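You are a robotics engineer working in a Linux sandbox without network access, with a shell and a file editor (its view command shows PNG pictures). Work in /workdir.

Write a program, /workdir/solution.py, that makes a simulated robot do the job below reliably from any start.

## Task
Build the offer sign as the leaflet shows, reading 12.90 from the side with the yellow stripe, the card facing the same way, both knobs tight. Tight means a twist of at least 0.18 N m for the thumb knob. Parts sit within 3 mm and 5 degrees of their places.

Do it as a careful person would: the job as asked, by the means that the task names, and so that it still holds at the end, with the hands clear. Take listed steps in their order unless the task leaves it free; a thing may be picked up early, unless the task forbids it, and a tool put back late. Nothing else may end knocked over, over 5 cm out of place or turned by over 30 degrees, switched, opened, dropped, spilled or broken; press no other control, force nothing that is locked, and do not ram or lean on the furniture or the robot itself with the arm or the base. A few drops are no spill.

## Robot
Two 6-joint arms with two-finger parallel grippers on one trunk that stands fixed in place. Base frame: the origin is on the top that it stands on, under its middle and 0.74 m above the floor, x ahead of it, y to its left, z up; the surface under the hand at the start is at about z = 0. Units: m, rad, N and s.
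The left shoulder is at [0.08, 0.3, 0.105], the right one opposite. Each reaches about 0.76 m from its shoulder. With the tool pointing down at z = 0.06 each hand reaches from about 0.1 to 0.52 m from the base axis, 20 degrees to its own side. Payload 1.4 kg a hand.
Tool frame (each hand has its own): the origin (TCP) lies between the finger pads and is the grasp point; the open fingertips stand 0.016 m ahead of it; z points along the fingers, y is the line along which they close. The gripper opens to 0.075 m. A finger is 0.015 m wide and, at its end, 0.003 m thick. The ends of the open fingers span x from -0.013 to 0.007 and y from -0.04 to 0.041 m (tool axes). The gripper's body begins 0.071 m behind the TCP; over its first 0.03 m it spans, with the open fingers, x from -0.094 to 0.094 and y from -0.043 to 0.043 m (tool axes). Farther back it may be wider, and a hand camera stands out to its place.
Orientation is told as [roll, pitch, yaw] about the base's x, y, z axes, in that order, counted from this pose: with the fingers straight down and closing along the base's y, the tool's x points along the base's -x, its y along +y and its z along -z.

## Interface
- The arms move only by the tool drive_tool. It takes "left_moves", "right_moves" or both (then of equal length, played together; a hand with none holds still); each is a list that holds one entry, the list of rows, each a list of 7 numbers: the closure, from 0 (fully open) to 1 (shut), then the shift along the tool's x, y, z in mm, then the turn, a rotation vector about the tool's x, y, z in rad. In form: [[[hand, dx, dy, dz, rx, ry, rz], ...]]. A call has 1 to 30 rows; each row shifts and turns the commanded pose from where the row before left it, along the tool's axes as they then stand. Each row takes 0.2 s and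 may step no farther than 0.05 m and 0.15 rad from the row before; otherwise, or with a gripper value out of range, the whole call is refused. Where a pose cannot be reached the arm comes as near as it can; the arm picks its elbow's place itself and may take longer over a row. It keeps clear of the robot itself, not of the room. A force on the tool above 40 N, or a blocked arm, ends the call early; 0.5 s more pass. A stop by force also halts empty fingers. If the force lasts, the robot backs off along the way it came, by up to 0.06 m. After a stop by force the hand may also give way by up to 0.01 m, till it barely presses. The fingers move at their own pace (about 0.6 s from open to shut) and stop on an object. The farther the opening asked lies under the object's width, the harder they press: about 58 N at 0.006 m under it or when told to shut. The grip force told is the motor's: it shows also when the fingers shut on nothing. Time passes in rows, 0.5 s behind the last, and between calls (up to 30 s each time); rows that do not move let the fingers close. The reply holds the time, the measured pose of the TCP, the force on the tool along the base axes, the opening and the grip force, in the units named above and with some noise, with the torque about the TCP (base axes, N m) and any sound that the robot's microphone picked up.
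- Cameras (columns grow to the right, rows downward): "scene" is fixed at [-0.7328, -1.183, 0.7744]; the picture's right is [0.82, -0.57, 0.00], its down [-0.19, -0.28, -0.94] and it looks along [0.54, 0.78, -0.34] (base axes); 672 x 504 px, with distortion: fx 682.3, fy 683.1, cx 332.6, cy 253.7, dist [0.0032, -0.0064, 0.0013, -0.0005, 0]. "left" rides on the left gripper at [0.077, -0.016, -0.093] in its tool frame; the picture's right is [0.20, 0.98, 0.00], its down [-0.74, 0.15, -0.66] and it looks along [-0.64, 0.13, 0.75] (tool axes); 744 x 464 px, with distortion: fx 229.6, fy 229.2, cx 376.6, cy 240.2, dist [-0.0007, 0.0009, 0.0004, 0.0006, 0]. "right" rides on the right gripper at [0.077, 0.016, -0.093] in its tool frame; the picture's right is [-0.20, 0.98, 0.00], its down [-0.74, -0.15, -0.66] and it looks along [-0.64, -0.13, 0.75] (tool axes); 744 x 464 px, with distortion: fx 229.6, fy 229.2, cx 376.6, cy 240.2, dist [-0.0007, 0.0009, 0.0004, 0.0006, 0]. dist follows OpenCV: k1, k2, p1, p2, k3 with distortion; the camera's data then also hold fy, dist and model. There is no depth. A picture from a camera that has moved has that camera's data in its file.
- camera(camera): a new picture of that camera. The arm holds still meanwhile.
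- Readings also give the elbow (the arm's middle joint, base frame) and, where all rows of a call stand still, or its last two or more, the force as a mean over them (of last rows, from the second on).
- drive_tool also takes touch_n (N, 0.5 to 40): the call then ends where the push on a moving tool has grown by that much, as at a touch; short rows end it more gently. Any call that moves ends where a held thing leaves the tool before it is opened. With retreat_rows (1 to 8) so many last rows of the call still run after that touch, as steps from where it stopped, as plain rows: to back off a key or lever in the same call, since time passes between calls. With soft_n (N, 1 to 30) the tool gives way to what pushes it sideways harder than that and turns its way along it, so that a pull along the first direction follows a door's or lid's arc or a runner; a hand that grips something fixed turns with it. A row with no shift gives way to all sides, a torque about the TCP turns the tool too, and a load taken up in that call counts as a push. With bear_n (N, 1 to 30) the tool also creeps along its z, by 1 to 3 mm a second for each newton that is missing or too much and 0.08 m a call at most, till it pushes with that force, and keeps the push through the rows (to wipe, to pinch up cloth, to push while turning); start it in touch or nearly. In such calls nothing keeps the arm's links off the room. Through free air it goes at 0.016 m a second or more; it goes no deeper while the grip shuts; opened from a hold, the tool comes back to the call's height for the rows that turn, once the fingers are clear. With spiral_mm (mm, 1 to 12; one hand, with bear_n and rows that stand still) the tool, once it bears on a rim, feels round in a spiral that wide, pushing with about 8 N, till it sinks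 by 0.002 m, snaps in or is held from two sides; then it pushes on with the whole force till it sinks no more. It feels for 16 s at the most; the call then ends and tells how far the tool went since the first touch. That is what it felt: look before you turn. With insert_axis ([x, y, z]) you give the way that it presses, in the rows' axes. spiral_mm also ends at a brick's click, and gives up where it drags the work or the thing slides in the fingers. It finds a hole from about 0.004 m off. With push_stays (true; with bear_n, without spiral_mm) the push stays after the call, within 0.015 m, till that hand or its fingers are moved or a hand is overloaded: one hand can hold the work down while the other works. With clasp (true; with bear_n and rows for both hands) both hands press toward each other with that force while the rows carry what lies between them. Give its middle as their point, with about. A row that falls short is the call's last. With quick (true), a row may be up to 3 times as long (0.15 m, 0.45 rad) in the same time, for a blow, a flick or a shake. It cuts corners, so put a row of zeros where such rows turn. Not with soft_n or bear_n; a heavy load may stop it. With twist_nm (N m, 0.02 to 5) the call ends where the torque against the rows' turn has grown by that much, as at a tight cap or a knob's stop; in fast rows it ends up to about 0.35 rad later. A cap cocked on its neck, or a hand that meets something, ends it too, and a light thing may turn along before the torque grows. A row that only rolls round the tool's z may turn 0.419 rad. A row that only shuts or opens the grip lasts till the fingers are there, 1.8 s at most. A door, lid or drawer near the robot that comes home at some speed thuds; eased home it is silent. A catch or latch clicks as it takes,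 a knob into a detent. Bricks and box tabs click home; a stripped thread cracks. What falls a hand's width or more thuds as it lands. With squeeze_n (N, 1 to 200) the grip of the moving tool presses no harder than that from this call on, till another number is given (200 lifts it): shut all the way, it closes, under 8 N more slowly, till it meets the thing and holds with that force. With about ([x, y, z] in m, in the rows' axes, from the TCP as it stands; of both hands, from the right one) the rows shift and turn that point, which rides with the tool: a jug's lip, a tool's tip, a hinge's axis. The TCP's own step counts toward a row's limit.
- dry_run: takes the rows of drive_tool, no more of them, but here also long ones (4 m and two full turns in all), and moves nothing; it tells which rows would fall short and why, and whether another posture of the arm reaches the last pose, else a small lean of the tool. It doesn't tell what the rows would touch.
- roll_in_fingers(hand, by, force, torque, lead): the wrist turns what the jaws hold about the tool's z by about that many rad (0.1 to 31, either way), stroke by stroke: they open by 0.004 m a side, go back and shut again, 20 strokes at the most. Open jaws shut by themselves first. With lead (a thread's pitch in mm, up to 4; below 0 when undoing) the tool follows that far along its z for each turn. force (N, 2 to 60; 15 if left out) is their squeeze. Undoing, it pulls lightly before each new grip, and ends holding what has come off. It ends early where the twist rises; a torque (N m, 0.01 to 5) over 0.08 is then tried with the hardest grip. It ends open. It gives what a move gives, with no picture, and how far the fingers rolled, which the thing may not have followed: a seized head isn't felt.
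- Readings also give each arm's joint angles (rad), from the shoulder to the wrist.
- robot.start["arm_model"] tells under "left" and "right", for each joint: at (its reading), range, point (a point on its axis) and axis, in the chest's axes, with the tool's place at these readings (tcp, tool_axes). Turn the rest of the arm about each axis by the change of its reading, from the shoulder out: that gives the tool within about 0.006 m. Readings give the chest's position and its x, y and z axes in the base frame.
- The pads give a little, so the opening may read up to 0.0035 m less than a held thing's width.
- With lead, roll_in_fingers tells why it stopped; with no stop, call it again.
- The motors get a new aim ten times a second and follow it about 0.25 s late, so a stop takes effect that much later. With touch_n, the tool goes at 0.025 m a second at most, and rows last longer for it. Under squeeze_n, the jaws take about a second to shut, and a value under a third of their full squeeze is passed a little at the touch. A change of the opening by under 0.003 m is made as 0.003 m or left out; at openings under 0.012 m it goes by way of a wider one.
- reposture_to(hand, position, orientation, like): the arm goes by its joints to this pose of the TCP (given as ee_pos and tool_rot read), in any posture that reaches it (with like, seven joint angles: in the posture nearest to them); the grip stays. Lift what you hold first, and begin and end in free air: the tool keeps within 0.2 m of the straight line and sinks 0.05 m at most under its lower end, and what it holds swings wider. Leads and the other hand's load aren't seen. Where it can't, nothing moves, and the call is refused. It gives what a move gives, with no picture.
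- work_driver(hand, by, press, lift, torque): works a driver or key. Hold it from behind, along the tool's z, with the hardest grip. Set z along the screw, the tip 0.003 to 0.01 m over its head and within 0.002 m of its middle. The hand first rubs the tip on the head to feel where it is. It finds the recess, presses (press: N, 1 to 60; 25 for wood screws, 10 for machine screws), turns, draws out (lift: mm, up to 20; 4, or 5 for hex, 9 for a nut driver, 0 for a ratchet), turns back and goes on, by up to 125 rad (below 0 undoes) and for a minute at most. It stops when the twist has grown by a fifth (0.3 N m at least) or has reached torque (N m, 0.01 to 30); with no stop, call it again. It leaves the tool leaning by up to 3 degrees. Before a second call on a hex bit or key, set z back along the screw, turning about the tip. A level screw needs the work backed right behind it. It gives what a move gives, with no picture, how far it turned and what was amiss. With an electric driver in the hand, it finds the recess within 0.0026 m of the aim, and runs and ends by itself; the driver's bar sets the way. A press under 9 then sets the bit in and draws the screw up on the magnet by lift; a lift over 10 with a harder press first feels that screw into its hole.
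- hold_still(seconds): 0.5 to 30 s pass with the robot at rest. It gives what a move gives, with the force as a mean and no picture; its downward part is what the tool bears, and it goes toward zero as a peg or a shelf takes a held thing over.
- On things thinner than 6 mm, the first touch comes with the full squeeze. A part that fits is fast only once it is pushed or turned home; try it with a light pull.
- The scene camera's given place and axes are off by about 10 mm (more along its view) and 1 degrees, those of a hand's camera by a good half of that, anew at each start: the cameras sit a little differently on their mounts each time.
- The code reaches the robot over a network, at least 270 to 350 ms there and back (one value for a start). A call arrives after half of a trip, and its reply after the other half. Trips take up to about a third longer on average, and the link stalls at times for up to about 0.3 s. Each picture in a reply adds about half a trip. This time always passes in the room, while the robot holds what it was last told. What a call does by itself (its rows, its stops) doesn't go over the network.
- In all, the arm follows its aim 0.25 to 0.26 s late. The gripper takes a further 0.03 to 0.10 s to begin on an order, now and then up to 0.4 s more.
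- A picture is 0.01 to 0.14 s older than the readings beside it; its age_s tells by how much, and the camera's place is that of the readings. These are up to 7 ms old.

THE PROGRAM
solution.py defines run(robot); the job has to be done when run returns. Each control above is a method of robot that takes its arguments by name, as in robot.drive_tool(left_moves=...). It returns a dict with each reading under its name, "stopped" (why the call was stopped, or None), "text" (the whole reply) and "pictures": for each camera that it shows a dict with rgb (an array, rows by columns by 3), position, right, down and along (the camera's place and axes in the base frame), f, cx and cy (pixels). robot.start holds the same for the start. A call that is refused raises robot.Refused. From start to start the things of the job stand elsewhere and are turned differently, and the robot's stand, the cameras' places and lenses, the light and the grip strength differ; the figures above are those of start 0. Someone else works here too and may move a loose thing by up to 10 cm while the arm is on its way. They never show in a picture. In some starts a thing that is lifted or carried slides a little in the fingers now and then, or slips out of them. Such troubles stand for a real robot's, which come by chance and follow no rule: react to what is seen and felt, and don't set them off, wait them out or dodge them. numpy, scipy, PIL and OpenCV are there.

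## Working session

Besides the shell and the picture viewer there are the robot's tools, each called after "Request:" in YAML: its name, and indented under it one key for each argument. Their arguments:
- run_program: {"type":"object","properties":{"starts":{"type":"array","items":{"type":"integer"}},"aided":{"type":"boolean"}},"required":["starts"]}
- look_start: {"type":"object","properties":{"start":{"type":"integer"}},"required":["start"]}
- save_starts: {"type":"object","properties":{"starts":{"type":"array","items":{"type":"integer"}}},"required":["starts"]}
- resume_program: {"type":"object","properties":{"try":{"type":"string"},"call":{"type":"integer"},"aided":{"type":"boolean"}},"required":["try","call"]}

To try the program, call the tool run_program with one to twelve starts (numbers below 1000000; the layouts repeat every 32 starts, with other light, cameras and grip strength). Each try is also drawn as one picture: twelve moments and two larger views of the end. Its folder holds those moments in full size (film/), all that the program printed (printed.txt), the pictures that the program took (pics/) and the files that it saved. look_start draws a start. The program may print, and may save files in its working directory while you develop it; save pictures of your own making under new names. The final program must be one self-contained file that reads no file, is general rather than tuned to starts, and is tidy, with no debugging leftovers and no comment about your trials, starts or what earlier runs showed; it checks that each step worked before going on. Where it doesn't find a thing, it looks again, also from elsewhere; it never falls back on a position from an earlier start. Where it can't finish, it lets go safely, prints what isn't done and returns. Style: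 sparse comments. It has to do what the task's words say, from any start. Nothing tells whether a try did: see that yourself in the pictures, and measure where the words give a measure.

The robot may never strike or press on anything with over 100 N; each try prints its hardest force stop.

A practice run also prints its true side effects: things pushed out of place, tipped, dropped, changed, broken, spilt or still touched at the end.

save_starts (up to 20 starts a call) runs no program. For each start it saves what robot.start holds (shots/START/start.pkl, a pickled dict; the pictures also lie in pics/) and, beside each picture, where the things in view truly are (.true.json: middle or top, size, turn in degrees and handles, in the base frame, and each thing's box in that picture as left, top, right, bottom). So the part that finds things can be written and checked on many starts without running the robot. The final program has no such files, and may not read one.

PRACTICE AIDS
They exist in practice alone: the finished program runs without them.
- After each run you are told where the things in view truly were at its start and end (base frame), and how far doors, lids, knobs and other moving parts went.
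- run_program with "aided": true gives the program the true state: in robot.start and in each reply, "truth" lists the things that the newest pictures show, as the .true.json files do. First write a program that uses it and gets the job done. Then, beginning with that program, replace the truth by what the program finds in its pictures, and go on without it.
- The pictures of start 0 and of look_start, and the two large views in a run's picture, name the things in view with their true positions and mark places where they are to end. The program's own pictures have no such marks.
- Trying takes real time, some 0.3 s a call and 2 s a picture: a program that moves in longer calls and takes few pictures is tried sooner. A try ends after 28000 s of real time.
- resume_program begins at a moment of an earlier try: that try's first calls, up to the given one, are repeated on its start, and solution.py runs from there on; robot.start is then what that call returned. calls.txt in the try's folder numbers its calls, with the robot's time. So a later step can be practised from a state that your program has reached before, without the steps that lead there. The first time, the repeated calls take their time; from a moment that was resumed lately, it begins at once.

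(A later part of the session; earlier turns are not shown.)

```bash
cd /workdir && grep -n "note(\|keep(" src/*.py | cut -c1-170; echo; grep "trouble\|found" runs/028_start36/log.txt | cut -c1-190 | head -30; sed -n '/^ 198 plan/,/^ 231 plan/p' runs/030_start59/log.txt | cut -c1-200; tail -42 runs/030_start59/log.txt | cut -c1-190 | head -32
```

```text
src/j1_survey.py:141:                note("hit %s %s" % (things[0].name, np.round(pos(T), 3)), score, None)
src/j1_survey.py:152:        note(thing.name, [hit[0] for hit in hits], None)
src/j1_survey.py:178:        note("green", [self.green_seen(T, pictures) for T in poses], None)
src/j1_survey.py:239:                note("guess", share, None)
src/j2_read.py:96:            note("read " + " ".join("%s:%.1f" % x for x in sure.items()), len(unread), None)
src/m_handle.py:44:        note("check", [min(shares[thing], default=-1) for thing in sorted(loose, key=lambda t: t is not target)], target)
src/m_handle.py:73:        note("at", self.look(arm)[thing], thing)
src/m_handle.py:76:        note("gap", arm.gap, None)
src/m_handle.py:87:        note("lifted", self.look(arm)[thing], thing)
src/m_handle.py:105:        note("watch", worth, None)
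src/m_handle.py:111:        keep(self, arm, thing)
src/m_handle.py:117:        note("both", shares, thing)
src/m_handle.py:153:            note(" wiggled", self.above(arm, T), arm.held)
src/m_handle.py:165:            note("down %.3f" % seat.path[k][2], self.above(arm, T), thing)
src/p_knobs.py:37:            note("twist", torque - idle, None)
src/p_knobs.py:47:        note("stroke " + arm.name, [yaws[0], yaws[-1], grasp[2, 0]], knob)
src/p_knobs.py:53:        note("idle", idle, None)
src/p_knobs.py:61:            note("turn %.1f" % turns, self.look(arm)[knob], knob)
src/p_knobs.py:79:        note("turned", self.look(arm)[knob], knob)
src/q_rake.py:45:        note("rake " + arm.name, [stroke.cost, stroke.press, norm(pull), len(stroke.pushed)], thing)
src/q_rake.py:53:        note("landed", r1(apply(inv(thing.T) @ arm.tool(), TIP)), thing)
src/q_rake.py:56:            note("dragged", r1(apply(inv(thing.T) @ arm.tool(), TIP)), thing)
src/r_job.py:35:        note("found", None, first)
src/r_job.py:80:                note("trouble: %s" % trouble, None, thing)
src/r_job.py:120:                note("plan", None if plan is None else [plan.cost, plan.arm.side, plan.seat.final, plan.seat.path[-1, 2]], thing)
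src/r_job.py:130:                note("trouble: %s" % trouble, None, thing)

 147 found None top rail bel [-266.9, 299.4, 6.0] tilt [-0.3, -0.3] yaw 70.4 err [0.1, 2.4, 0.0] -0.6 t0
 175 found None top rail bel [-229.4, 235.0, 6.0] tilt [0.1, -0.1] yaw -106.9 err [-1.4, 1.0, -6.0] 0.1 t90
 575 trouble: the top rail is not where it was None card bel [-15.6, 133.4, 43.0] tilt [1.2, 3.5] yaw -1.7 err [-0.6, 0.4, -0.0] 0.3 t0
 593 found None top rail bel [-229.3, 234.8, 12.0] tilt [958.4, -285.4] yaw 73.4 err [-1.3, 0.8, -0.0] 0.4 t90
 621 trouble: the card does not go in None card bel [-1.3, 0.4, 144.5] tilt [15.3, -14.2] yaw -0.2 err [3.7, 0.4, 1.5] -0.2 t1 hand [32.5, 0.3, 6.3]
 676 found None top rail bel [-196.9, 200.5, 12.0] tilt [970.9, -239.7] yaw 76.1 err [-0.9, 0.5, -0.0] 0.1 t90
 716 found None top rail bel [-179.6, 122.5, 5.9] tilt [0.2, 0.5] yaw 69.5
 732 trouble: the top rail is not where it was None top rail bel [-118.7, 137.3, 114.3] tilt [241.5, -16.7] yaw 56.6
 732 trouble: the top rail is not where it was None top rail bel [-118.7, 137.3, 114.3] tilt [241.5, -16.7] yaw 56.6
 752 found None top rail bel [-153.5, 134.4, 5.9] tilt [0.3, 0.3] yaw 47.8 err [-0.5, 0.4, -0.1] -0.2 t180
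 787 trouble: the top rail does not go in None top rail bel [-0.3, 2.1, 173.9] tilt [4.2, -17.0] yaw 0.0 err [-1.3, 0.1, 0.9] 0.0 t180 hand [30.2, 0.0, 4.2]
 813 trouble: the top rail does not go in None top rail bel [0.5, 1.6, 174.3] tilt [11.7, -12.8] yaw -0.3 err [-0.5, 0.6, 1.3] -0.3 t180 hand [29.6, 0.4, 4.5]
 840 trouble: the top rail does not go in None top rail bel [-0.7, 0.7, 173.8] tilt [2.1, -18.1] yaw 0.3 err [-0.7, 0.7, 0.8] -0.7 t180 hand [29.5, 0.6, 3.7]
 862 trouble: the top rail does not go in None top rail bel [-0.4, 0.6, 173.8] tilt [9.6, -4.8] yaw 0.4 err [-1.4, 0.6, 0.8] 0.4 t180 hand [29.5, 0.5, 3.6]
 896 trouble: the top rail is not where it was None top rail bel [-73.1, -63.7, 196.2] tilt [215.4, -130.4] yaw -15.9
 896 trouble: the top rail is not where it was None top rail bel [-73.1, -63.7, 196.2] tilt [215.4, -130.4] yaw -15.9
 917 found None top rail bel [-114.7, -62.3, 6.0] tilt [1.5, -0.3] yaw 174.0 err [0.3, -0.3, 0.0] 0.0 t0
 198 plan [ 2.0902 -1.      1.      0.035 ] tile rail bel [-185.3, 218.6, 6.9] tilt [0.3, -0.6] yaw -93.3 err [-0.3, 0.6, -0.1] -0.3 t0
 205 check [ 0.8429 -1.      1.    ] tile rail bel [-185.3, 218.5, 6.9] tilt [0.3, -0.5] yaw -93.3 err [-0.3, 0.5, -0.1] -0.3 t0
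 207 check [ 0.8556 -1.      0.9655] tile rail bel [-185.3, 218.5, 6.9] tilt [0.3, -0.5] yaw -93.3 err [-0.3, 0.5, -0.1] -0.3 t0
 209 at 0.8438 tile rail bel [-185.3, 218.5, 6.9] tilt [0.3, -0.5] yaw -93.3 err [-0.3, 0.5, -0.1] -0.3 t0
 211 gap 0.023
 213 lifted 0.8846 tile rail bel [-185.1, 217.5, 22.3] tilt [-16.7, 11.5] yaw -93.3 err [-1.1, 0.5, -0.7] -0.3 t1 hand [61.2, -1.2, -30.4]
 216 trouble: the tile rail is not where it was None tile rail bel [-119.3, 150.4, 127.5] tilt [-90.4, 122.5] yaw -60.8
 216 trouble: the tile rail is not where it was None tile rail bel [-119.3, 150.4, 127.5] tilt [-90.4, 122.5] yaw -60.8
 231 guess 0.1643
 231 hit tile rail [ 0.387 -0.058  0.007] 0.712
 231 found None tile rail bel [-142.6, 193.4, 7.0] tilt [-1.5, 0.6] yaw 99.2 err [-0.6, 0.4, -0.0] 0.2 t180
 231 plan None tile rail bel [-142.6, 193.4, 7.0] tilt [-1.5, 0.6] yaw 99.2 err [-0.6, 0.4, -0.0] 0.2 t180
1648 both [0.8333 1.    ] tile . bel [-5.8, -34.2, 111.5] tilt [6.6, -5.3] yaw 0.2 err [0.2, -0.2, 0.5] 0.2 t1 hand [-2.4, 0.5, 13.4]
1651 both [0.7368 1.    ] tile . bel [-2.2, -33.1, 86.0] tilt [-5.9, -3.9] yaw 0.7 err [-0.2, -0.1, 1.0] -0.3 t0 hand [-2.1, 0.1, 13.9]
1655 both [0.6842 1.    ] tile . bel [-3.2, -33.0, 86.3] tilt [-7.2, -7.5] yaw 0.0 err [-0.2, -0.0, 0.3] 0.0 t1 hand [-2.1, 0.1, 13.3]
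1656 down 0.014 -0.0004 tile . bel [-4.2, -15.2, 86.3] tilt [0.1, -3.8] yaw -0.1 err [-0.2, 0.8, 0.3] -0.1 t1 hand [-1.3, 0.2, 13.6]
1657 down 0.010 -0.0001 tile . bel [-3.1, 0.1, 82.7] tilt [3.4, -4.5] yaw 0.2 err [-0.1, 1.1, -0.3] 0.2 t1 hand [-0.9, 0.3, 13.0]
1658 down 0.010 0.0002 tile . bel [-4.4, 0.1, 83.0] tilt [3.8, -6.1] yaw -0.2 err [-0.4, 0.1, 0.0] -0.2 t1 hand [-1.9, -0.0, 13.1]
1659 down 0.000 0.006 tile . bel [-3.5, 0.7, 78.8] tilt [5.7, -2.7] yaw -0.3 err [-0.5, 1.7, -0.2] -0.3 t1 hand [-0.3, -0.2, 13.3]
1660  wiggled 0.006 tile . bel [-4.0, -2.9, 78.8] tilt [-1.8, 10.6] yaw 0.2 err [-1.0, 1.1, -0.2] 0.2 t1 hand [-1.0, -0.6, 13.1]
1661  wiggled 0.0066 tile . bel [-2.2, -4.2, 79.4] tilt [-1.8, 10.8] yaw -0.1 err [-0.2, 0.8, 0.4] -0.1 t1 hand [-1.4, 0.2, 13.7]
1662  wiggled 0.0062 tile . bel [-3.9, -1.5, 79.0] tilt [5.0, 4.7] yaw 0.3 err [0.1, 1.5, 0.0] 0.3 t1 hand [-0.6, 0.5, 13.4]
1662 trouble: the tile . does not go in None tile . bel [-3.9, -1.5, 79.0] tilt [5.0, 4.7] yaw 0.3 err [0.1, 1.5, 0.0] 0.3 t1 hand [-0.6, 0.5, 13.4]
1666 both [0.8125 0.6667] tile . bel [-3.2, -35.3, 85.0] tilt [-3.2, 32.0] yaw 0.7 err [-0.2, 0.7, 1.0] 0.7 t1 hand [-2.0, -0.1, 14.0]
1670 watch 2.0504
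1674 both [0.7692 1.    ] tile . bel [-4.0, 32.2, 112.1] tilt [5.9, -15.6] yaw 0.5 err [0.0, 0.2, 0.1] 0.5 t2 hand [-1.8, 0.3, 13.5]
1676 trouble: the tile . is not where it was None tile . bel [-3.0, 35.3, 87.9] tilt [3.2, -6.4] yaw 0.2
1676 trouble: the tile . is not where it was None tile . bel [-3.0, 35.3, 87.9] tilt [3.2, -6.4] yaw 0.2
1696 guess 0.3152
1696 hit tile . [ 0.268 -0.195  0.007] 0.7739
1696 found None tile . bel [-5.7, 75.1, 7.0] tilt [432.6, 901.6] yaw -25.6 err [0.3, 1.1, -0.0] 0.4 t90
1697 plan [ 2.458 -1.     0.     0.   ] tile . bel [-5.7, 75.1, 7.0] tilt [432.6, 901.6] yaw -25.6 err [0.3, 1.1, -0.0] 0.4 t90
1701 check [0.98 1.  ] tile . bel [-5.8, 74.7, 7.0] tilt [433.5, 901.1] yaw -25.7 err [0.2, 0.7, -0.0] 0.3 t90
1703 check [0.9839 1.    ] tile . bel [-5.9, 74.7, 7.0] tilt [434.5, 900.7] yaw -25.8 err [0.1, 0.7, 0.0] 0.2 t90
1705 at 0.9722 tile . bel [-5.9, 74.7, 7.0] tilt [434.4, 900.7] yaw -25.7 err [0.1, 0.7, 0.0] 0.3 t90
1706 gap 0.0162
1708 lifted 0.9783 tile . bel [-5.7, 74.6, 30.6] tilt [439.7, 898.1] yaw -26.1 err [0.3, 0.6, -1.4] -0.1 t91 hand [6.6, -0.1, 13.2]
1711 trouble: the tile . is not where it was None tile . bel [309.1, -13.3, 99.8] tilt [886.2, -445.1] yaw -115.9
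1711 trouble: the tile . is not where it was None tile . bel [309.1, -13.3, 99.8] tilt [886.2, -445.1] yaw -115.9
1733 guess 0.2857
1733 hit tile . [ 0.204 -0.455  0.007] 0.8527
1733 found None tile . bel [253.5, 9.6, 7.0] tilt [987.4, -158.3] yaw -99.1 err [2.5, 0.6, 0.0] -0.1 t90
1745 plan None tile . bel [253.2, 9.2, 6.8] tilt [987.4, -158.1] yaw 57.3 err [2.2, 0.2, -0.2] -23.7 t90
Traceback (most recent call last):
```

```bash
cd /workdir && cat dev/off.py dev/plans.py dev/show.py; cat runs/030_start70/log.txt | sed -n '/=====.*drawing/,$p' | cut -c1-200 | head -70
```

```text
import sys;sys.path.insert(0,'/workdir/tools');sys.path.insert(0,'/workdir/dev')
import build;build.load(['/workdir/dev/common.py'])
from sol import *
import sol,pickle,time,glob
from mont import mont
def draw(p,items,k=1,boxes=[],flip=True):
    im=cv2.resize(np.ascontiguousarray(p.rgb[...,::-1].astype(np.uint8)),None,fx=k,fy=k,interpolation=cv2.INTER_CUBIC)
    for shape,T in items:
        o=Outline(p,shape,T,boxes)
        if not len(o.points): continue
        u,n,J=o.project(T);d,w=o.nearest_edges(u,n,2)
        for ui,di,wi in zip(u,d,w):
            x,y=np.round((ui+.5)*k-.5).astype(int);c=(255,0,0) if wi==0 else (0,255,0) if abs(di)<.8 else (255,0,255)
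            if k>1: cv2.circle(im,(int(x),int(y)),1,c,-1)
            else: im[y:y+2,x:x+2]=c
    return im[::-1,::-1].copy() if flip else im
def cmap(p):
    pal=np.array([(255,0,0),(255,255,255),(0,0,255),(0,255,255),(0,255,0),(0,100,200),(0,0,0)],np.float32)
    return (np.clip(np.moveaxis(p.colours,0,-1).astype(np.float32).clip(0,40)/40@pal,0,255)*(.3+.7*p.free[...,None])).astype(np.uint8)[::-1,::-1].copy()
def crop(p,point,size=60,k=5,items=[],gamma=1):
    u=p.pixels(apply(inv(p.pose()),point));im=draw(p,items,k,flip=False)
    im=cv2.getRectSubPix(im,(size*k,size*k),tuple(((u+.5)*k).tolist()))[::-1,::-1].copy()
    return (255*(im/255.)**gamma).astype(np.uint8)
def latest(s,name='survey.pkl'): return sorted(glob.glob(f'/workdir/runs/*_start{s}/{name}'))[-1]
def lines(p,items,k,point,size):
    """zoomed crop with thin model edges"""
    u0=p.pixels(apply(inv(p.pose()),point));M=np.array([[k,0,size*k/2-k*u0[0]],[0,k,size*k/2-k*u0[1]]])
    im=cv2.warpAffine(np.ascontiguousarray(p.rgb[...,::-1]),M,(size*k,size*k),flags=cv2.INTER_CUBIC)
    for shape,T in items:
        o=Outline(p,shape,T,[])
        if len(o.points):
            for u in o.project(T)[0]: cv2.circle(im,tuple(np.round((M@np.r_[u,1])*4).astype(int).tolist()),5,(0,255,0) if shape is not BASE else (255,0,255),-1,cv2.LINE_AA,2)
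    return im[::-1,::-1].copy()
def sheet(ims,n,name='a'):
    ims=list(ims)
    while len(ims)%n: ims.append(ims[0]*0)
    cv2.imwrite(f'/workdir/view/{name}.png',np.vstack([np.hstack(ims[k:k+n]) for k in range(0,len(ims),n)]))
SH={'base':BASE,'holder':HOLDER,'card':CARD,'post':POST,'knob':KNOB,'tile rail':TILE_RAIL,'card rail':CARD_RAIL,'top rail':TOP_RAIL,'leaflet':LEAFLET}
def true_items(job):
    G=job.base.T@inv(tpose([t for t in job.truth if t['name']=='sign base'][0]));out=[]
    for t in job.truth:
        n=tname(t['name']);T=G@tpose(t)
        if n=='tile': out.append((TILES[MARK[t['name'].split()[1]]],T))
        elif n=='leaflet': out.append((LEAFLET,T@frame((0,-0.0295,0),LEAFLET_LEAN)))
        elif n in SH: out.append((SH[n],T))
    return out
sol.Dev=sol.Reader
import json
def load_pic(job,d,n,gap=0.075):
    arm=job.arms[n.endswith('right')];s=json.load(open(f'/workdir/runs/{d}/pics/{n}.json'));s['rgb']=cv2.imread(f'/workdir/runs/{d}/pics/{n}.png')[...,::-1].copy()
    arm.q=joint_angles(shifted(camera_told(s)@job.drive.tool_from_camera[arm],-arm.home));arm.gap=gap;arm.way=np.zeros(6)
    return Picture(arm,job.arms,s)
import os
def pic_names(d):
    """call number -> picture name"""
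    calls=[int(l.split()[0]) for l in open(f'/workdir/runs/{d}/calls.txt') if l.split() and l.split()[0].isdigit() and l.split()[-1]=='camera']
    pics=sorted([f[:-4] for f in os.listdir(f'/workdir/runs/{d}/pics') if f.endswith('png') and not f.startswith('000')],key=lambda f:int(f.split('_')[0]))
    return dict(zip(calls,pics[-len(calls):]))
def raw(d,call): 
    return cv2.imread(f'/workdir/runs/{d}/pics/{pic_names(d)[call]}.png')[::-1,::-1].copy()
def looks(run):
    f=open(f'/workdir/runs/{run}/looks.pkl','rb');out={}
    while True:
        try: j=Upk(f).load()
        except EOFError: return out
        out[j.call]=j
def tightest(j,arm,tool,gap,skip,n=3):
    q=arm.solve(tool[None]);c,r=arm.balls(q,gap);out=[]
    for t in j.known():
        if t in skip: continue
        g=gaps_to_boxes(c,r,t.boxes())[0];k=g.argmin()
        if g[k]<.02: out.append((round(g[k]*1000,1),t.name,r1(apply(inv(tool),c[0,k])),round(r[k]*1000,1)))
    return sorted(out)[:n]
from lay import *
def desc(p):
    if p is None: return 'NONE'
    t=p.seat.poses()[-1]@p.grasp;z=t[:3,2];tilt=np.degrees(np.arccos(-z[2]))*np.sign(t[2,0]+1e-9)
    tip=apply(p.grasp,TIP)*1000
    return '%s%.1f w%d t%d (%d,%d)'%(p.arm.name[0],p.cost,p.width*1000,tilt,tip[0],tip[2])+(' d%d'%(1000*p.seat.path[-1][2]) if p.seat.path[-1][2] else '')+(' SIDE' if p.seat.path[0][1] else '')
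def fake_rake(j,thing):
    st=j.best_stroke(thing)
    if not st: return 'NONE'
    c,a,ps,pr,pu=st;d=pos(ps[3])-pos(ps[1])
    txt=('TOP' if pr else 'HOOK')+str(r1(apply(inv(thing.T)@ps[1],TIP)))
    for e in (thing,*pu): e.T=shifted(e.T,.8*d)
    return txt+'RAKE %s c%.1f p%d len%d push%d'%(a.name[0],c,np.degrees(np.arccos(-ps[0,2,2])),1000*norm(d),len(pu))
for s,th in layouts().items():
    if len(sys.argv)>1 and s not in sys.argv[1:]: continue
    j=job_for(th,Builder)
    for a in j.arms: a.cal[OFFSET,3]=float(os.environ.get('O4',0));a.cal[OFFSET,5]=float(os.environ.get('O6',0))*a.side
    out=[];t0=time.time();b=j.base
    for t in (*j.rails,*j.knobs):
        for _ in range(4):
            if t.T is None or j.in_reach_later(t): break
            p=j.plan(t,knob_seats(b,.1) if t in j.knobs else rail_seats(b,t.shape,[0]),by_table=True)
            if p: t.T=p.seat.poses()[-1]
            r=desc(p) if p else fake_rake(j,t);print('  early',t.name,r)
            if r=='NONE': break
    steps=[(j.posts[0],post_seats(b,-.1)),(j.posts[1],post_seats(b,.1)),(j.rails[0],rail_seats(b,TILE_RAIL,[0,.01,.02,.035,.06]))]
    steps+=[(j.tile[m],tile_seats(j.rails[0],m)) for m in '.2910']
    steps+=[(j.rails[1],rail_seats(b,CARD_RAIL,[0,.015])),(j.card,card_seats(j.rails[1])),(j.rails[2],rail_seats(b,TOP_RAIL,[0]))]
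    steps+=[(k,knob_seats(b,x)) for k,x in zip(j.knobs,(-.1,.1))]
    for thing,S in steps:
        o=[]
        for _ in range(4):
            p=j.plan(thing,S);o.append(desc(p))
            if p is None:
                o[-1]=fake_rake(j,thing)
                if o[-1]=='NONE': break
                continue
            if p.seat.final: break
            thing.T=p.seat.poses()[-1]
        out.append(' > '.join(o));thing.T=S[0].bearer.T@S[0].local;j.built.add(thing)
    print(s,'%.0fs'%(time.time()-t0),' | '.join(n+':'+o for n,o in zip('P P TR . 2 9 1 0 CR C TOP K K'.split(),out)),flush=True)
# python dev/show.py run call[:zoom] ... : raw pictures side by side
import sys,os,cv2,numpy as np
d=sys.argv[1]
calls=[int(l.split()[0]) for l in open(f'/workdir/runs/{d}/calls.txt') if l.split() and l.split()[0].isdigit() and l.split()[-1]=='camera']
pics=sorted([f for f in os.listdir(f'/workdir/runs/{d}/pics') if f.endswith('png') and not f.startswith('000')],key=lambda f:int(f.split('_')[0]))
names=dict(zip(calls,pics[-len(calls):]));ims=[]
for a in sys.argv[2:]:
    a=[float(x) for x in a.split(':')];c=max(k for k in names if k<=a[0]);im=cv2.imread(f'/workdir/runs/{d}/pics/{names[c]}')[::-1,::-1].copy()
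    if len(a)>1:
        z=a[1];cx,cy=a[2:4] if len(a)>2 else (372,232);im=cv2.warpAffine(im,np.array([[z,0,372-z*cx],[0,z,232-z*cy]]),(744,464),flags=cv2.INTER_CUBIC)
    cv2.putText(im,'%d %s'%(c,names[c][4:-4]),(5,20),0,.7,(0,255,0),2);ims.append(im)
while len(ims)%2: ims.append(ims[0]*0)
cv2.imwrite('/workdir/view/a.png',np.vstack([np.hstack(ims[k:k+2]) for k in range(0,len(ims),2)]))
===== drawing far parts nearer call 113 cpu 66 clock 310.4
 113 plan None knob bel [-170.4, 388.2, 10.0] tilt [-0.2, 0.0] yaw -64.6 err [0.7, 2.1, -0.0] 40.4 t0
 113 rake right [4.3372 0.     0.074  0.    ] knob bel [-170.4, 388.2, 10.0] tilt [-0.2, 0.0] yaw -64.6 err [0.7, 2.1, -0.0] 40.4 t0
 117 check [0.5405] knob bel [-170.4, 388.2, 10.0] tilt [-0.2, 0.0] yaw -64.6 err [0.7, 2.1, -0.0] 40.4 t0
 120 landed [ -5.5 -33.8   3.8] knob bel [-170.4, 388.2, 10.0] tilt [-0.2, 0.0] yaw -64.6 err [0.7, 2.1, -0.0] 40.4 t0
 121 dragged [ -5.5 -33.9   4.6] knob bel [-170.4, 388.2, 10.0] tilt [-0.2, 0.0] yaw -64.6 err [0.7, 2.1, -0.0] 40.4 t0
 122 dragged [ 9.5 31.7 -4.7] knob bel [-170.4, 388.2, 10.0] tilt [-0.2, 0.0] yaw -64.6 err [-11.3, -15.6, -0.0] 16.4 t0
 143 guess 0.0
 143 hit knob [ 0.679 -0.035  0.01 ] 0.7105
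 143 found None knob bel [-160.9, 406.3, 10.0] tilt [-0.3, 0.8] yaw 125.1 err [-1.8, 2.6, -0.0] 26.1 t0
 143 plan None knob bel [-160.9, 406.3, 10.0] tilt [-0.3, 0.8] yaw 125.1 err [-1.8, 2.6, -0.0] 26.1 t0
 143 rake right [7.055 4.    0.035 0.   ] knob bel [-160.9, 406.3, 10.0] tilt [-0.3, 0.8] yaw 125.1 err [-1.8, 2.6, -0.0] 26.1 t0
 147 check [0.5946] knob bel [-160.4, 406.1, 10.0] tilt [-0.5, 0.8] yaw 125.0 err [-1.3, 2.4, 0.0] 26.0 t0
 150 landed [ 3.7  6.4 13.2] knob bel [-160.4, 406.1, 10.0] tilt [-0.5, 0.8] yaw 125.0 err [-1.3, 2.4, 0.0] 26.0 t0
 151 dragged [ 2.3  6.5 10.8] knob bel [-160.4, 406.1, 10.0] tilt [-0.5, 0.8] yaw 125.0 err [-1.3, 2.4, 0.0] 26.0 t0
 152 dragged [-19.6 -14.5   4.6] knob bel [-160.4, 406.1, 10.0] tilt [-0.5, 0.8] yaw 125.0 err [-10.4, 5.9, -3.0] 33.0 t48
 174 guess 0.0
 174 hit knob [ 0.679 -0.036  0.01 ] 0.6824
 174 found None knob bel [-160.3, 406.5, 10.0] tilt [-0.1, 0.7] yaw 116.9 err [-0.5, 2.0, -0.0] 19.9 t0
 174 plan None knob bel [-160.3, 406.5, 10.0] tilt [-0.1, 0.7] yaw 116.9 err [-0.5, 2.0, -0.0] 19.9 t0
 174 rake right [7.048 4.    0.035 0.   ] knob bel [-160.3, 406.5, 10.0] tilt [-0.1, 0.7] yaw 116.9 err [-0.5, 2.0, -0.0] 19.9 t0
 178 check [0.6053] knob bel [-160.3, 406.4, 10.0] tilt [-0.3, 0.7] yaw 116.1 err [-0.5, 1.9, 0.0] 19.1 t0
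 181 landed [ 2.5  9.8 17.7] knob bel [-160.3, 406.4, 10.0] tilt [-0.3, 0.7] yaw 116.1 err [-0.5, 1.9, 0.0] 19.1 t0
 182 dragged [ 0.5  8.7 10.5] knob bel [-160.3, 406.4, 10.0] tilt [-0.3, 0.7] yaw 116.1 err [-0.5, 1.9, 0.0] 19.1 t1
 183 dragged [-25.8 -23.7  -7.3] knob bel [-160.3, 406.4, 10.0] tilt [-0.3, 0.7] yaw 116.1 err [-25.2, -7.3, -4.0] -43.9 t90
 204 guess 0.0
 204 hit knob [ 0.675 -0.069  0.01 ] 0.5466
 204 found None knob bel [-131.4, 424.7, 10.0] tilt [-0.1, -0.0] yaw 10.0 err [1.6, 3.3, -4.0] 30.0 t90
 204 plan None knob bel [-131.4, 424.7, 10.0] tilt [-0.1, -0.0] yaw 10.0 err [1.6, 3.3, -4.0] 30.0 t90
 204 rake right [6.9564 4.     0.035  0.    ] knob bel [-131.4, 424.7, 10.0] tilt [-0.1, -0.0] yaw 10.0 err [1.6, 3.3, -4.0] 30.0 t90
 208 check [0.375] knob bel [-131.4, 424.7, 10.0] tilt [-0.1, -0.0] yaw 10.0 err [1.6, 3.3, -4.0] 30.0 t90
 211 landed [-20.    7.9  24.7] knob bel [-131.4, 424.7, 10.0] tilt [-0.1, -0.0] yaw 10.0 err [11.5, -0.9, -3.0] 8.0 t47
 212 dragged [-20.3   7.1  21.3] knob bel [-131.4, 424.7, 10.0] tilt [-0.1, -0.0] yaw 10.0 err [11.5, -0.9, -3.0] 8.0 t46
 213 dragged [ 16.2 -21.2  -3.1] knob bel [-131.4, 424.7, 10.0] tilt [-0.1, -0.0] yaw 10.0
 234 guess 0.0
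 252 guess 0.0
 267 guess 0.0
 311 guess 0.0861
 311 found None
Traceback (most recent call last):
  File "solution.py", line 2879, in drive_steps
    step();dump(job,'s%d.pkl'%k,None if k==0 else 3)
    ~~~~^^
  File "solution.py", line 2655, in gather
    self.install(thing, seats, only_nearer=True)
    ~~~~~~~~~~~~^^^^^^^^^^^^^^^^^^^^^^^^^^^^^^^^
  File "solution.py", line 2611, in install
    raise Failure(f"the {thing.name} is nowhere to be seen")
<run_path>.Failure: the knob is nowhere to be seen
```

```bash
cd /workdir && export OMP_NUM_THREADS=1 && cat > dev/k6.py <<'E'
from lay import *
for s,th in layouts().items():
    j=job_for(th,Builder)
    for k in j.knobs:
        if k.T is None: continue
        d=[norm((pos(k.T)-a.home)[:2]) for a in j.arms]
        if min(d)>0.58: print(s,np.round(d,3),r1(pos(k.T)),r1(apply(inv(j.base.T),pos(k.T))))
for run in ('030_start70','028_start38'):
    j=restore(f'runs/{run}/s0.pkl')
    k=max(j.knobs,key=lambda k:k.T[0,3]);print(run,r1(pos(k.T)),[round(norm((pos(k.T)-a.home)[:2]),3) for a in j.arms],[r1(a.cal[OFFSET]) for a in j.arms])
    for t in j.known(): print('   ',t.name,r1(pos(t.T)),round(np.degrees(yaw_of(t.T))))
    for a in j.arms:
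        b=np.arctan2(*(pos(k.T)-a.home)[1::-1])
        for lean in (40,45,48,50,52):
            R=rot(2,b)@rot(1,-np.radians(lean))@DOWN;T=frame(pos(k.T)*[1,1,0]+0.013*EZ-R@TIP,R);q=a.solve(T[None])
            print(a.name,lean,np.round(q[0],2),within_limits(q),None if np.isnan(q).any() else (r1(j.gaps(a,q,.04,[j.obstacles([k])],working=True,alone=True)[0]),tightest(j,a,T,.04,[k])))
E
python dev/k6.py
```

```text
6 [0.691 0.681] [677.0, -11.0, 10.0] [-171.1, 386.1, -8.0]
9 [0.597 0.71 ] [630.0, 123.0, 10.0] [-123.0, 380.0, -8.0]
11 [0.582 1.108] [440.0, 741.0, 10.0] [-391.0, 190.0, -8.0]
030_start70 [676.1, -16.2, 10.0] [np.float64(0.693), np.float64(0.678)] [[-2.6, 6.3, -4.2, -45.8, -14.0, -0.6], [-8.4, -3.0, -2.4, 45.3, 16.9, 78.9]]
    base [282.0, 140.1, 18.0] -135
    holder [442.3, 32.5, 12.0] -157
    leaflet [371.6, -273.6, 134.3] -136
    card [451.6, 10.1, 43.0] -157
    post [462.2, 62.3, 90.9] -157
    post [407.2, 39.1, 91.0] -157
    tile rail [446.9, 394.0, 7.0] 115
    card rail [578.9, 253.3, 10.0] -135
    top rail [647.7, 249.9, 6.0] -135
    tile 6 [71.1, -46.4, 24.9] -138
    tile 3 [77.9, -152.9, 25.1] -132
    tile 2 [143.8, -152.3, 25.0] 73
    tile . [221.5, -66.3, 25.0] 6
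    tile 9 [279.2, -204.7, 24.8] -162
    tile 1 [325.4, -49.3, 25.2] -169
    tile 0 [43.1, 78.6, 25.0] 18
    knob [450.6, 238.1, 10.0] -11
    knob [676.1, -16.2, 10.0] 160
left 40 [nan nan nan nan nan nan] [False] None
left 45 [nan nan nan nan nan nan] [False] None
left 48 [nan nan nan nan nan nan] [False] None
left 50 [nan nan nan nan nan nan] [False] None
left 52 [nan nan nan nan nan nan] [False] None
right 40 [nan nan nan nan nan nan] [False] None
right 45 [ 0.45  1.25  0.41  0.64 -0.01 -0.09] [False] ([22.7, 20.0, 219.7, 160.9, 35.0], [])
right 48 [ 0.45  1.11  0.71  0.42 -0.01 -0.09] [ True] ([16.5, 12.2, 230.2, 160.1, 35.0], [])
right 50 [ 0.45  1.06  0.83  0.32 -0.01 -0.09] [ True] ([12.8, 7.0, 234.3, 159.7, 35.0], [(np.float64(18.8), 'leaflet', [-44.0, -0.0, -240.3], np.float64(48.0))])
right 52 [ 0.45  1.02  0.93  0.22 -0.02 -0.09] [ True] ([9.5, 1.8, 237.4, 159.3, 35.0], [(np.float64(15.5), 'leaflet', [-44.0, -0.0, -240.3], np.float64(48.0))])
028_start38 [674.6, -11.7, 10.0] [np.float64(0.689), np.float64(0.679)] [[0.8, -1.3, 0.4, -46.4, -13.4, 3.2], [-7.3, 5.0, -2.9, 47.2, 20.9, 72.7]]
    base [281.7, 141.2, 18.0] -135
    holder [442.7, 34.9, 12.0] -156
    leaflet [372.3, -269.9, 136.1] -135
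    card [452.4, 13.1, 43.2] -156
    post [462.2, 65.0, 91.3] -157
    post [407.2, 41.1, 91.0] -156
    tile rail [444.9, 396.2, 7.0] 115
    card rail [577.8, 256.6, 9.9] 45
    top rail [646.5, 253.2, 5.9] -135
    tile . [221.6, -65.1, 25.0] 7
    tile 2 [144.7, -152.6, 25.1] 73
    tile 9 [280.5, -203.2, 24.9] -162
    tile 1 [326.3, -47.6, 25.2] -169
    tile 6 [71.3, -46.1, 25.0] -137
    tile 0 [41.7, 79.0, 25.0] 18
    tile 3 [78.5, -153.2, 25.1] -131
    knob [449.5, 240.5, 10.0] 165
    knob [674.6, -11.7, 10.0] -38
left 40 [nan nan nan nan nan nan] [False] None
left 45 [nan nan nan nan nan nan] [False] None
left 48 [nan nan nan nan nan nan] [False] None
left 50 [nan nan nan nan nan nan] [False] None
left 52 [-0.46  1.29  0.4   0.57  0.   -0.  ] [False] ([-22.3, 1.8, 227.8, 162.8, 35.0], [(np.float64(-22.3), 'holder', [88.0, -19.0, -106.0], np.float64(17.0)), (np.float64(-11.1), 'card', [88.0, -19.0, -106.0], np.float64(17.0)), (np.float64(0.4), 'post', [-21.0, -1.0, -274.2], np.float64(40.0))])
right 40 [nan nan nan nan nan nan] [False] None
right 45 [ 0.46  1.25  0.41  0.64 -0.02 -0.08] [False] ([20.3, 20.0, 219.7, 161.1, 35.0], [])
right 48 [ 0.46  1.11  0.72  0.42 -0.02 -0.08] [ True] ([14.0, 12.2, 230.2, 160.3, 35.0], [])
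right 50 [ 0.46  1.06  0.84  0.32 -0.02 -0.08] [ True] ([10.4, 7.0, 234.3, 159.8, 35.0], [(np.float64(16.4), 'leaflet', [-44.0, -0.1, -240.3], np.float64(48.0))])
right 52 [ 0.46  1.02  0.93  0.22 -0.02 -0.08] [ True] ([7.1, 1.8, 237.4, 159.5, 35.0], [(np.float64(13.1), 'leaflet', [-44.0, -0.1, -240.3], np.float64(48.0))])
```

```bash
cd /workdir && export OMP_NUM_THREADS=1 && mkdir -p bak && cp -r src bak/src_030 && python - <<'E'
import sys;sys.path.insert(0,'tools')
from ed import *
rep('m','        note("at", self.look(arm)[thing], thing)\n','        self.look(arm)\n        note("at", None, thing)\n')
rep('m','        note("lifted", self.look(arm)[thing], thing)\n','        self.look(arm)\n        note("lifted", None, thing)\n')
rep('p','            note("turn %.1f" % turns, self.look(arm)[knob], knob)\n','            self.look(arm)\n            note("turn %.1f" % turns, None, knob)\n')
rep('p','        note("turned", self.look(arm)[knob], knob)\n','        self.look(arm)\n        note("turned", None, knob)\n')
rep('k','OPENING, TIGHTEST = 0.012, 0.005\n','''OPENING, TIGHTEST = 0.012, 0.005
# The hand reaches farthest where it leans until its camera nearly meets the table.
LEANS = np.radians(np.r_[0:360:7.5, 48, 50, -48, -50])
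''')
rep('k','rot(1, np.radians(np.arange(0, 360, 7.5)))','rot(1, LEANS)')
rep('k','100 * face + k','face * len(turns) + k')
rep('k','rot(2, np.arange(6) * np.pi / 6)','rot(2, np.arange(18) * np.pi / 18)')
rep('k','grasps.central[above[grasps.central] & (regrasps > 0)]]','RNG.permutation(grasps.central[above[grasps.central]])[:60 * regrasps]]')
rep('/workdir/tools/build.py',"    open('/workdir/solution.py','w').write(source(sys.argv[1:]))","""    s=source(sys.argv[1:])
    if len(sys.argv)==1: s=''.join(l for l in s.splitlines(True) if not l.lstrip().startswith(('note(','keep(')))
    open('/workdir/solution.py','w').write(s)""")
E
python dev/plans.py 6 9 4 7; O4=0.05 python dev/plans.py 6;  O4=-0.1 python dev/plans.py 6
```

```text
  early top rail TOP[-82.9, 7.0, 8.0]RAKE l c5.4 p53 len35 push0
  early top rail HOOK[-84.8, 48.0, -1.0]RAKE l c2.5 p53 len148 push0
  early top rail HOOK[-64.7, 28.9, -1.0]RAKE l c2.2 p21 len74 push0
  early top rail l3.5 w24 t22 (98,-1)
4 27s P:l0.2 w12 t-37 (0,-2) | P:l0.3 w12 t-22 (0,14) | TR:l2.1 w24 t-37 (-76,0) d35 | .:l0.1 w17 t-14 (0,-2) | 2:l4.3 w14 t14 (13,7) > l1.7 w14 t-14 (-4,13) | 9:l0.6 w14 t-7 (4,13) | 1:l1.0 w14 t-37 (-10,13) | 0:l1.0 w14 t0 (13,6) | CR:l1.4 w24 t-37 (10,-2) d15 | C:l0.1 w4 t-37 (0,4) | TOP:l0.9 w24 t-22 (87,-1) | K:l0.4 w28 t-22 (0,-3) | K:l0.4 w28 t-29 (0,-1)
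  early knob r3.8 w28 t-50 (0,3)
6 57s P:l0.4 w12 t-37 (0,-2) | P:l0.4 w12 t-37 (0,-2) | TR:l1.7 w24 t30 (98,0) d10 | .:l1.3 w14 t0 (-4,12) | 2:l1.9 w14 t-14 (-4,13) | 9:r1.5 w36 t-22 (0,-2) > l0.6 w14 t-7 (4,6) | 1:l1.2 w14 t-37 (-10,13) | 0:l2.0 w37 t-45 (0,6) > l0.9 w14 t7 (13,6) | CR:l1.7 w24 t-37 (-88,-2) | C:r0.6 w4 t-29 (51,4) | TOP:l4.4 w24 t-45 (0,1) > l1.4 w24 t30 (110,0) | K:l0.1 w28 t-22 (0,-4) | K:l0.3 w28 t-22 (0,-3)
  early top rail HOOK[67.7, -43.4, -1.0]RAKE l c1.1 p30 len148 push0
7 38s P:l0.2 w12 t-37 (0,-2) | P:l0.2 w12 t-22 (0,14) | TR:l2.1 w24 t-37 (77,0) d35 | .:l0.4 w14 t-22 (-4,7) > l0.1 w17 t-14 (0,-2) | 2:l3.4 w14 t-22 (-4,-2) > l1.7 w14 t-14 (-4,13) | 9:l1.5 w14 t7 (13,6) | 1:l1.1 w14 t-37 (-10,13) | 0:l2.0 w37 t0 (0,-2) > l1.0 w14 t0 (13,6) | CR:l1.3 w24 t-30 (0,-3) d15 | C:l0.1 w4 t-37 (0,4) | TOP:l1.1 w24 t-22 (87,-1) | K:l0.4 w28 t-22 (0,-3) | K:l0.3 w28 t-30 (0,-2)
9 55s P:l0.4 w12 t-37 (4,-2) | P:r0.3 w12 t-37 (0,-2) | TR:l1.7 w24 t37 (-99,0) d10 | .:l1.7 w14 t-52 (-4,12) > l0.2 w17 t-14 (0,-2) | 2:l1.0 w35 t0 (0,6) > l0.5 w14 t-7 (-4,13) | 9:r1.3 w36 t0 (0,6) > r0.5 w14 t-7 (4,13) | 1:r2.3 w31 t0 (0,-2) > l1.1 w14 t0 (-10,6) | 0:l1.4 w14 t-37 (13,6) | CR:l0.6 w24 t-29 (22,-2) d15 | C:r0.3 w4 t-37 (0,4) | TOP:l0.8 w24 t-22 (0,-1) | K:l0.6 w28 t-37 (0,-1) | K:l0.7 w28 t-30 (0,-3)
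  early knob r4.4 w28 t-50 (0,3)
6 64s P:l0.4 w12 t-37 (0,-2) | P:l0.4 w12 t-37 (0,-2) | TR:l1.4 w24 t30 (98,0) d10 | .:l1.3 w14 t0 (-4,12) | 2:r1.0 w14 t7 (4,-2) > l0.5 w14 t0 (-13,6) | 9:r1.4 w14 t-14 (13,13) | 1:l1.2 w14 t-37 (-10,13) | 0:l1.7 w37 t-45 (0,6) > l0.7 w14 t0 (4,12) | CR:l1.4 w24 t-37 (-76,-2) | C:r0.6 w4 t-29 (51,4) | TOP:l3.5 w24 t-45 (0,1) > r0.9 w24 t-45 (0,1) | K:l0.1 w28 t-22 (0,-4) | K:l0.3 w28 t-22 (0,-3)
  early knob r4.7 w28 t-50 (0,3)
6 53s P:l0.4 w12 t-37 (0,-2) | P:l0.4 w12 t-37 (0,-2) | TR:l5.6 w24 t0 (0,-2) > r2.6 w24 t-37 (-88,0) d60 | .:r0.3 w14 t-14 (4,-2) > l0.1 w17 t-14 (0,-2) | 2:l2.3 w14 t-14 (-13,13) | 9:r2.1 w14 t-14 (13,13) SIDE | 1:l1.2 w14 t-37 (-10,13) | 0:l3.0 w37 t-45 (0,6) > l1.4 w14 t7 (13,13) SIDE | CR:r1.8 w24 t-45 (110,-2) | C:r0.6 w4 t-29 (51,4) | TOP:l3.2 w24 t-45 (0,1) > r1.0 w24 t-45 (0,1) | K:l0.2 w28 t-30 (0,-2) | K:l0.3 w28 t-29 (0,-1)
```

```bash
cd /workdir && export OMP_NUM_THREADS=1 && python - <<'E'
import sys;sys.path.insert(0,'tools')
from ed import *
rep('k','''LIFT = np.array([0.028 * EZ, 0 * EZ])
''','''LIFT = np.array([0.028 * EZ, 0 * EZ])
BACKING = frame(np.outer([0, 0.015, 0.035, 0.06], -EZ))
''')
rep('k','''def lifted(T, path=LIFT):
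''','''class Meeting(Seat):
    """A place in the air where the other hand takes a part over, with the given grasp."""

    def __init__(self, base, T, grasp, width):
        super().__init__(base, inv(base.T) @ T, final=False)
        self.grasp, self.width = grasp, width


def room_between(arms, tools, gaps):
    """How far two arms stay apart while either of them backs off from its tool's pose."""
    postures = np.array([arm.solve(tool @ BACKING) for arm, tool in zip(arms, tools)])
    if not within_limits(postures, 0.1).all():
        return 0
    (first, radii), (second, _) = (arm.balls(q, gap) for arm, q, gap in zip(arms, postures, gaps))
    radii = radii + 0.012 * (np.arange(len(radii)) >= 2 * len(FINGER))
    return min(gaps_to_balls(first, radii, second[0], radii).min(), gaps_to_balls(second, radii, first[0], radii).min())


def lifted(T, path=LIFT):
''')
sub('k','        usual, any_way = stances_of(thing.shape)\n','    def set_down_options','''        usual, any_way = stances_of(thing.shape)
        by_spots, by_air = partial(self.table_options, thing, fetch, ahead), self.meeting_options(thing, fetch, ahead)
        if upright:
            detours = by_spots(usual, 0), by_spots(usual, 2), by_spots(usual, 2), by_air
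        else:
            detours = by_spots(usual, 0), by_air, by_spots(np.vstack([usual, usual, any_way]), 2)
        for options in itertools.chain(*detours):
            plan = self.best_plan(thing, [o for o in options if not direct or o[0] + 0.5 < 2 * direct.cost])
            if plan or direct:
                return plan or direct
        return direct

    def table_options(self, thing, fetch, ahead, turns, regrasps):
        """Batches of options to set a thing down, the handiest spots first."""
        spots = np.vstack([self.free_spots(thing, turns, 500 - 125 * regrasps),
                           self.free_spots(thing, turns, 75 * regrasps, shared=True)])
        onward = self.onward_costs(thing, spots, ahead, regrasps)
        handy = np.argsort(onward)[:np.isfinite(onward).sum()]
        for k in range(0, len(handy), 60):
            yield self.set_down_options(thing, fetch, spots[handy[k:k + 60]], 2 * onward[handy[k:k + 60]])

    def meeting_options(self, thing, fetch, ahead):
        """Batches of options to pass a thing to the other hand, so that this can seat it or stand it on the table."""
        grasps, spots = grasps_of(thing.shape), self.free_spots(thing, stances_of(thing.shape)[0], 30)
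        for _ in range(3):
            options = []
            for arm, taker in (self.arms, self.arms[::-1]):
                first, seating, standing = (grasps.various(costs + RNG.uniform(0, 1, len(costs)), count) for costs, count
                                            in ((fetch[arm], 24), (ahead[taker], 12), (grasps.costs, 100)))
                second = np.r_[seating, standing]
                rested = self.hold_costs(taker, thing, lifted(spots), second).min(0, initial=np.inf)
                onward = np.minimum(ahead[taker][second], grasps.costs[second] + rested + 1)
                kept = np.argsort(onward)[:30]
                options += self.meetings(arm, thing, first, second[kept], fetch[arm][first, None] + onward[kept])
            yield options

    def meetings(self, arm, thing, first, second, costs):
        """For each pair of a giver's and a taker's grasp, the option with the best place to meet at."""
        grasps, arms = grasps_of(thing.shape), (arm, self.other(arm))
        poses = frame(RNG.uniform([0.22, -0.1, 0.18], [0.48, 0.1, 0.38], (1500, 3)),
                      Rotation.from_quat(RNG.normal(size=(1500, 4))).as_matrix())
        giving, taking = (self.hold_costs(each, thing, poses[None], among) for each, among in zip(arms, (first, second)))
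        totals = costs + giving[:, :, None] + taking[:, None]
        for a, b in np.argwhere(totals.min(0) < np.inf):
            pair, k = [first[a], second[b]], totals[:, a, b].argmin()
            room = room_between(arms, poses[k] @ grasps.poses[pair], grasps.widths[pair] + OPENING)
            if room > TIGHTEST:
                yield (totals[k, a, b] + 3 * ramp(room, 0.03, TIGHTEST), arm, pair[0],
                       Meeting(self.base, poses[k], grasps.poses[pair[1]], grasps.widths[pair[1]]))

''')
sub('m','    def fetch(self, thing, plan):','    def watch(','''    def pinch(self, arm, thing, grasp, width):
        """Shut the fingers on the thing between them; False, with the hand drawn back, if they miss it."""
        self.look(arm)
        note("at", None, thing)
        self.drive.settle(arm, thing.pose() @ grasp, TIP[None], 0.0012, tries=3)
        self.drive.grip(arm, 0, 30 if thing in (self.card, *self.tiles) else 200)
        note("gap", arm.gap, None)
        if not max(width - 0.005, width / 3) < arm.gap < width + 0.003:
            self.drive.grip(arm, max(width, arm.gap) + OPENING)
            self.withdraw(arm, thing)
            return False
        slip = between(PADS, inv(arm.tool()) @ thing.pose() @ grasp @ PADS) * [1, 0, 1, 0, 1, 0]
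        self.put(thing, nudged(PADS, slip) @ inv(grasp @ PADS), IN_HAND, arm, TIP)
        arm.held, arm.held_gap = thing, arm.gap
        return True

    def fetch(self, thing, plan):
        arm = plan.arm
        self.tried.append((arm, thing.T @ plan.grasp))
        self.park(self.other(arm))
        self.drive.grip(arm, plan.width + OPENING)
        self.approach(arm, thing, plan.grasp)
        self.taken_from = thing.T
        if not self.pinch(arm, thing, plan.grasp, plan.width):
            raise Astray(thing)
        self.stowed = [each for each in self.stowed if each is not thing]
        self.drive.line(arm, shifted(arm.tool(), LIFT[0]))
        self.look(arm)
        note("lifted", None, thing)

    def hand_over(self, arm, meeting):
        """Hold a thing out, let the other hand take it, and draw back."""
        thing, taker = arm.held, self.other(arm)
        self.go(arm, self.drive.reach(arm, [meeting.place() @ inv(thing.T)])[0])
        self.drive.grip(taker, meeting.width + OPENING)
        self.look_with_both(arm, thing)
        self.go(taker, self.drive.reach(taker, [thing.pose() @ meeting.grasp @ BACKING[-1]])[0])
        for backing in BACKING[[2, 0]]:
            self.look_with_both(arm, thing)
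            self.drive.line(taker, thing.pose() @ meeting.grasp @ backing, push=0)
        if not self.pinch(taker, thing, meeting.grasp, meeting.width):
            raise Trouble(f"the {taker.name} hand misses the {thing.name}")
        arm.held = None
        self.drive.grip(arm, arm.gap + OPENING)
        self.drive.line(arm, arm.tool() @ BACKING[-1])
        self.park(arm)

''')
rep('m','T = self.way_out(arm, thing, thing.T, arm.tool(), arm.gap, alone=False)','T = self.way_out(arm, thing, thing.pose(), arm.tool(), arm.gap, alone=False)')
rep('r','''        arm, seat = plan.arm, plan.seat
        for attempt in range(4):
            try:''','''        arm, seat = plan.arm, plan.seat
        if isinstance(seat, Meeting):
            self.hand_over(arm, seat)
            arm, seat = thing.arm, self.seat_for(thing.arm, seats)
        for attempt in range(4):
            if seat is None:
                break
            try:''')
rep('r','''            seat = self.seat_for(arm, seats)
            if seat is None:
                break
''','''            seat = self.seat_for(arm, seats)
''')
rep('r','''                plan = self.plan(thing, seats, by_table=only_nearer or thing in self.unread)
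''','''                by_table = only_nearer or thing in self.unread
                plan = self.plan(thing, seats, by_table)
''')
rep('r','self.carry(thing, plan, seats)','self.carry(thing, plan, [] if by_table else seats)')
rep('/workdir/dev/plans.py',"    tip=apply(p.grasp,TIP)*1000\n","""    tip=apply(p.grasp,TIP)*1000
    if isinstance(p.seat,Meeting):
        T=p.seat.place();o=j.other(p.arm)
        return 'AIR %s%.1f w%d/%d tips %s %s angle %d room %.0f at %s'%(p.arm.name[0],p.cost,p.width*1000,p.seat.width*1000,np.round(tip),np.round(apply(p.seat.grasp,TIP)*1000),np.degrees(np.arccos(p.grasp[:3,2]@p.seat.grasp[:3,2])),1000*room_between((p.arm,o),T@np.array([p.grasp,p.seat.grasp]),np.array([p.width,p.seat.width])+OPENING),np.round(pos(T),2))
""")
rep('/workdir/dev/lying.py',"            if p is None or p.seat.final: break\n","            if p is None or p.seat.final or isinstance(p.seat,Meeting): break\n")
E
(python dev/lying.py rail 1 27; python dev/lying.py post 1 27) > /tmp/a.txt 2>&1 & (python dev/lying.py tile 1 27; python dev/lying.py knob 1 27) > /tmp/b.txt 2>&1; wait; cat /tmp/a.txt /tmp/b.txt
```

```text
1 11s [-170.0, -90.0] z[-0.  0. -1.] > AIR l1.0 w24/24 tips [-11.   0.  -3.] [-88.   0.  -5.] angle 112 room 34 at [0.25 0.06 0.18]
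1 10s [140.0, -90.0] z[-0.  0. -1.] > AIR r1.1 w24/24 tips [-22.   0.  -3.] [99.  0. -5.] angle 115 room 60 at [ 0.23 -0.04  0.27]
1 2s [-230.0, -60.0] z[0. 1. 0.] > NONE
1 2s [200.0, 90.0] z[ 0. -1. -0.] > NONE
27 3s [210.0, 100.0] z[0. 1. 0.] > NONE
27 2s [-200.0, -0.0] z[ 0. -1. -0.] > NONE
27 12s [-210.0, 130.0] z[ 0.  0. -1.] > AIR l1.6 w24/24 tips [-11.   0.  -5.] [-88.   0.  -3.] angle 97 room 43 at [ 0.31 -0.03  0.18]
27 2s [-180.0, 90.0] z[-0.  1. -0.] > NONE
1 7s [140.0, -90.0] z[-1.  0.  0.] > r1.1 w12 t-7 (4,-2) up-0.0 > l0.3 w12 t-75 (4,-2)
1 6s [30.0, -180.0] z[-1.  0.  0.] > l1.1 w12 t22 (4,-2) up0.0 > l0.3 w12 t-75 (4,-2)
1 7s [30.0, -130.0] z[1. 0. 0.] > l1.1 w12 t-22 (-4,-2) up0.0 > l0.3 w12 t-75 (-4,-2)
1 2s [-210.0, 50.0] z[-1.  0.  0.] > l1.1 w12 t45 (0,-2)
27 5s [-110.0, -180.0] z[-1.  0.  0.] > r1.1 w12 t22 (4,-36) up-0.0 > r0.3 w12 t-67 (4,-2)
27 1s [-170.0, -40.0] z[-1.  0.  0.] > r0.3 w12 t-67 (4,-2)
27 2s [-170.0, 50.0] z[1. 0. 0.] > r0.4 w12 t-67 (-4,-2)
27 1s [-100.0, -100.0] z[-1.  0.  0.] > r0.9 w12 t50 (0,-36)
1 7s [-180.0, -120.0] z[0. 1. 0.] > AIR r3.1 w31/14 tips [  0.   0. -12.] [0. 0. 7.] angle 112 room 18 at [0.23 0.01 0.23]
1 23s [210.0, -90.0] z[1. 0. 0.] > r8.6 w14 t7 (-10,7) up-0.0 > r2.3 w14 t45 (0,-2) up1.0 > r1.1 w14 t-37 (-10,13)
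1 8s [70.0, -190.0] z[-0.  0. -1.] > AIR r2.0 w14/31 tips [  0.   0. -12.] [0. 0. 7.] angle 135 room 24 at [ 0.25 -0.05  0.25]
1 6s [150.0, 80.0] z[ 1.  0. -0.] > AIR r3.2 w14/14 tips [  0.   0. -12.] [0. 0. 7.] angle 112 room 13 at [ 0.23 -0.01  0.27]
27 6s [210.0, 70.0] z[-0. -1. -0.] > AIR r3.6 w31/14 tips [0. 0. 7.] [0. 0. 7.] angle 126 room 13 at [0.24 0.01 0.28]
27 10s [-180.0, 120.0] z[ 0.  0. -1.] > AIR r2.2 w31/14 tips [ -0.  -3. -12.] [0. 0. 7.] angle 135 room 25 at [ 0.26 -0.03  0.35]
27 12s [-220.0, -20.0] z[ 0.  0. -1.] > AIR l1.8 w14/31 tips [  0.   0. -12.] [0. 0. 7.] angle 172 room 26 at [ 0.25 -0.05  0.35]
27 6s [-180.0, -80.0] z[-1.  0.  0.] > AIR r4.1 w14/14 tips [  0.   0. -12.] [ 0.  0. 13.] angle 172 room 17 at [0.32 0.08 0.22]
1 15s [220.0, 10.0] z[ 0.  0. -1.] > AIR r2.7 w28/28 tips [0. 0. 3.] [ 0.  0. -2.] angle 128 room 13 at [ 0.25 -0.02  0.32]
1 7s [-180.0, -40.0] z[0.  0.7 0.7] > l0.1 w28 t-50 (0,-2)
1 6s [-190.0, 20.0] z[0.  0.7 0.7] > l0.2 w28 t-82 (0,3)
1 5s [40.0, -140.0] z[0.  0.7 0.7] > r0.3 w28 t-37 (0,-1)
27 8s [150.0, 140.0] z[0.  0.7 0.7] > r0.1 w28 t-50 (0,-2)
27 9s [-230.0, 40.0] z[0.  0.7 0.7] > r0.2 w28 t-50 (0,-2)
27 8s [-220.0, 20.0] z[0. 1. 0.] > r0.3 w28 t-82 (0,3)
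27 16s [210.0, -40.0] z[0. 1. 0.] > AIR r4.4 w28/28 tips [ 0.  0. -2.] [ 0.  0. -2.] angle 92 room 8 at [0.44 0.   0.18]
```

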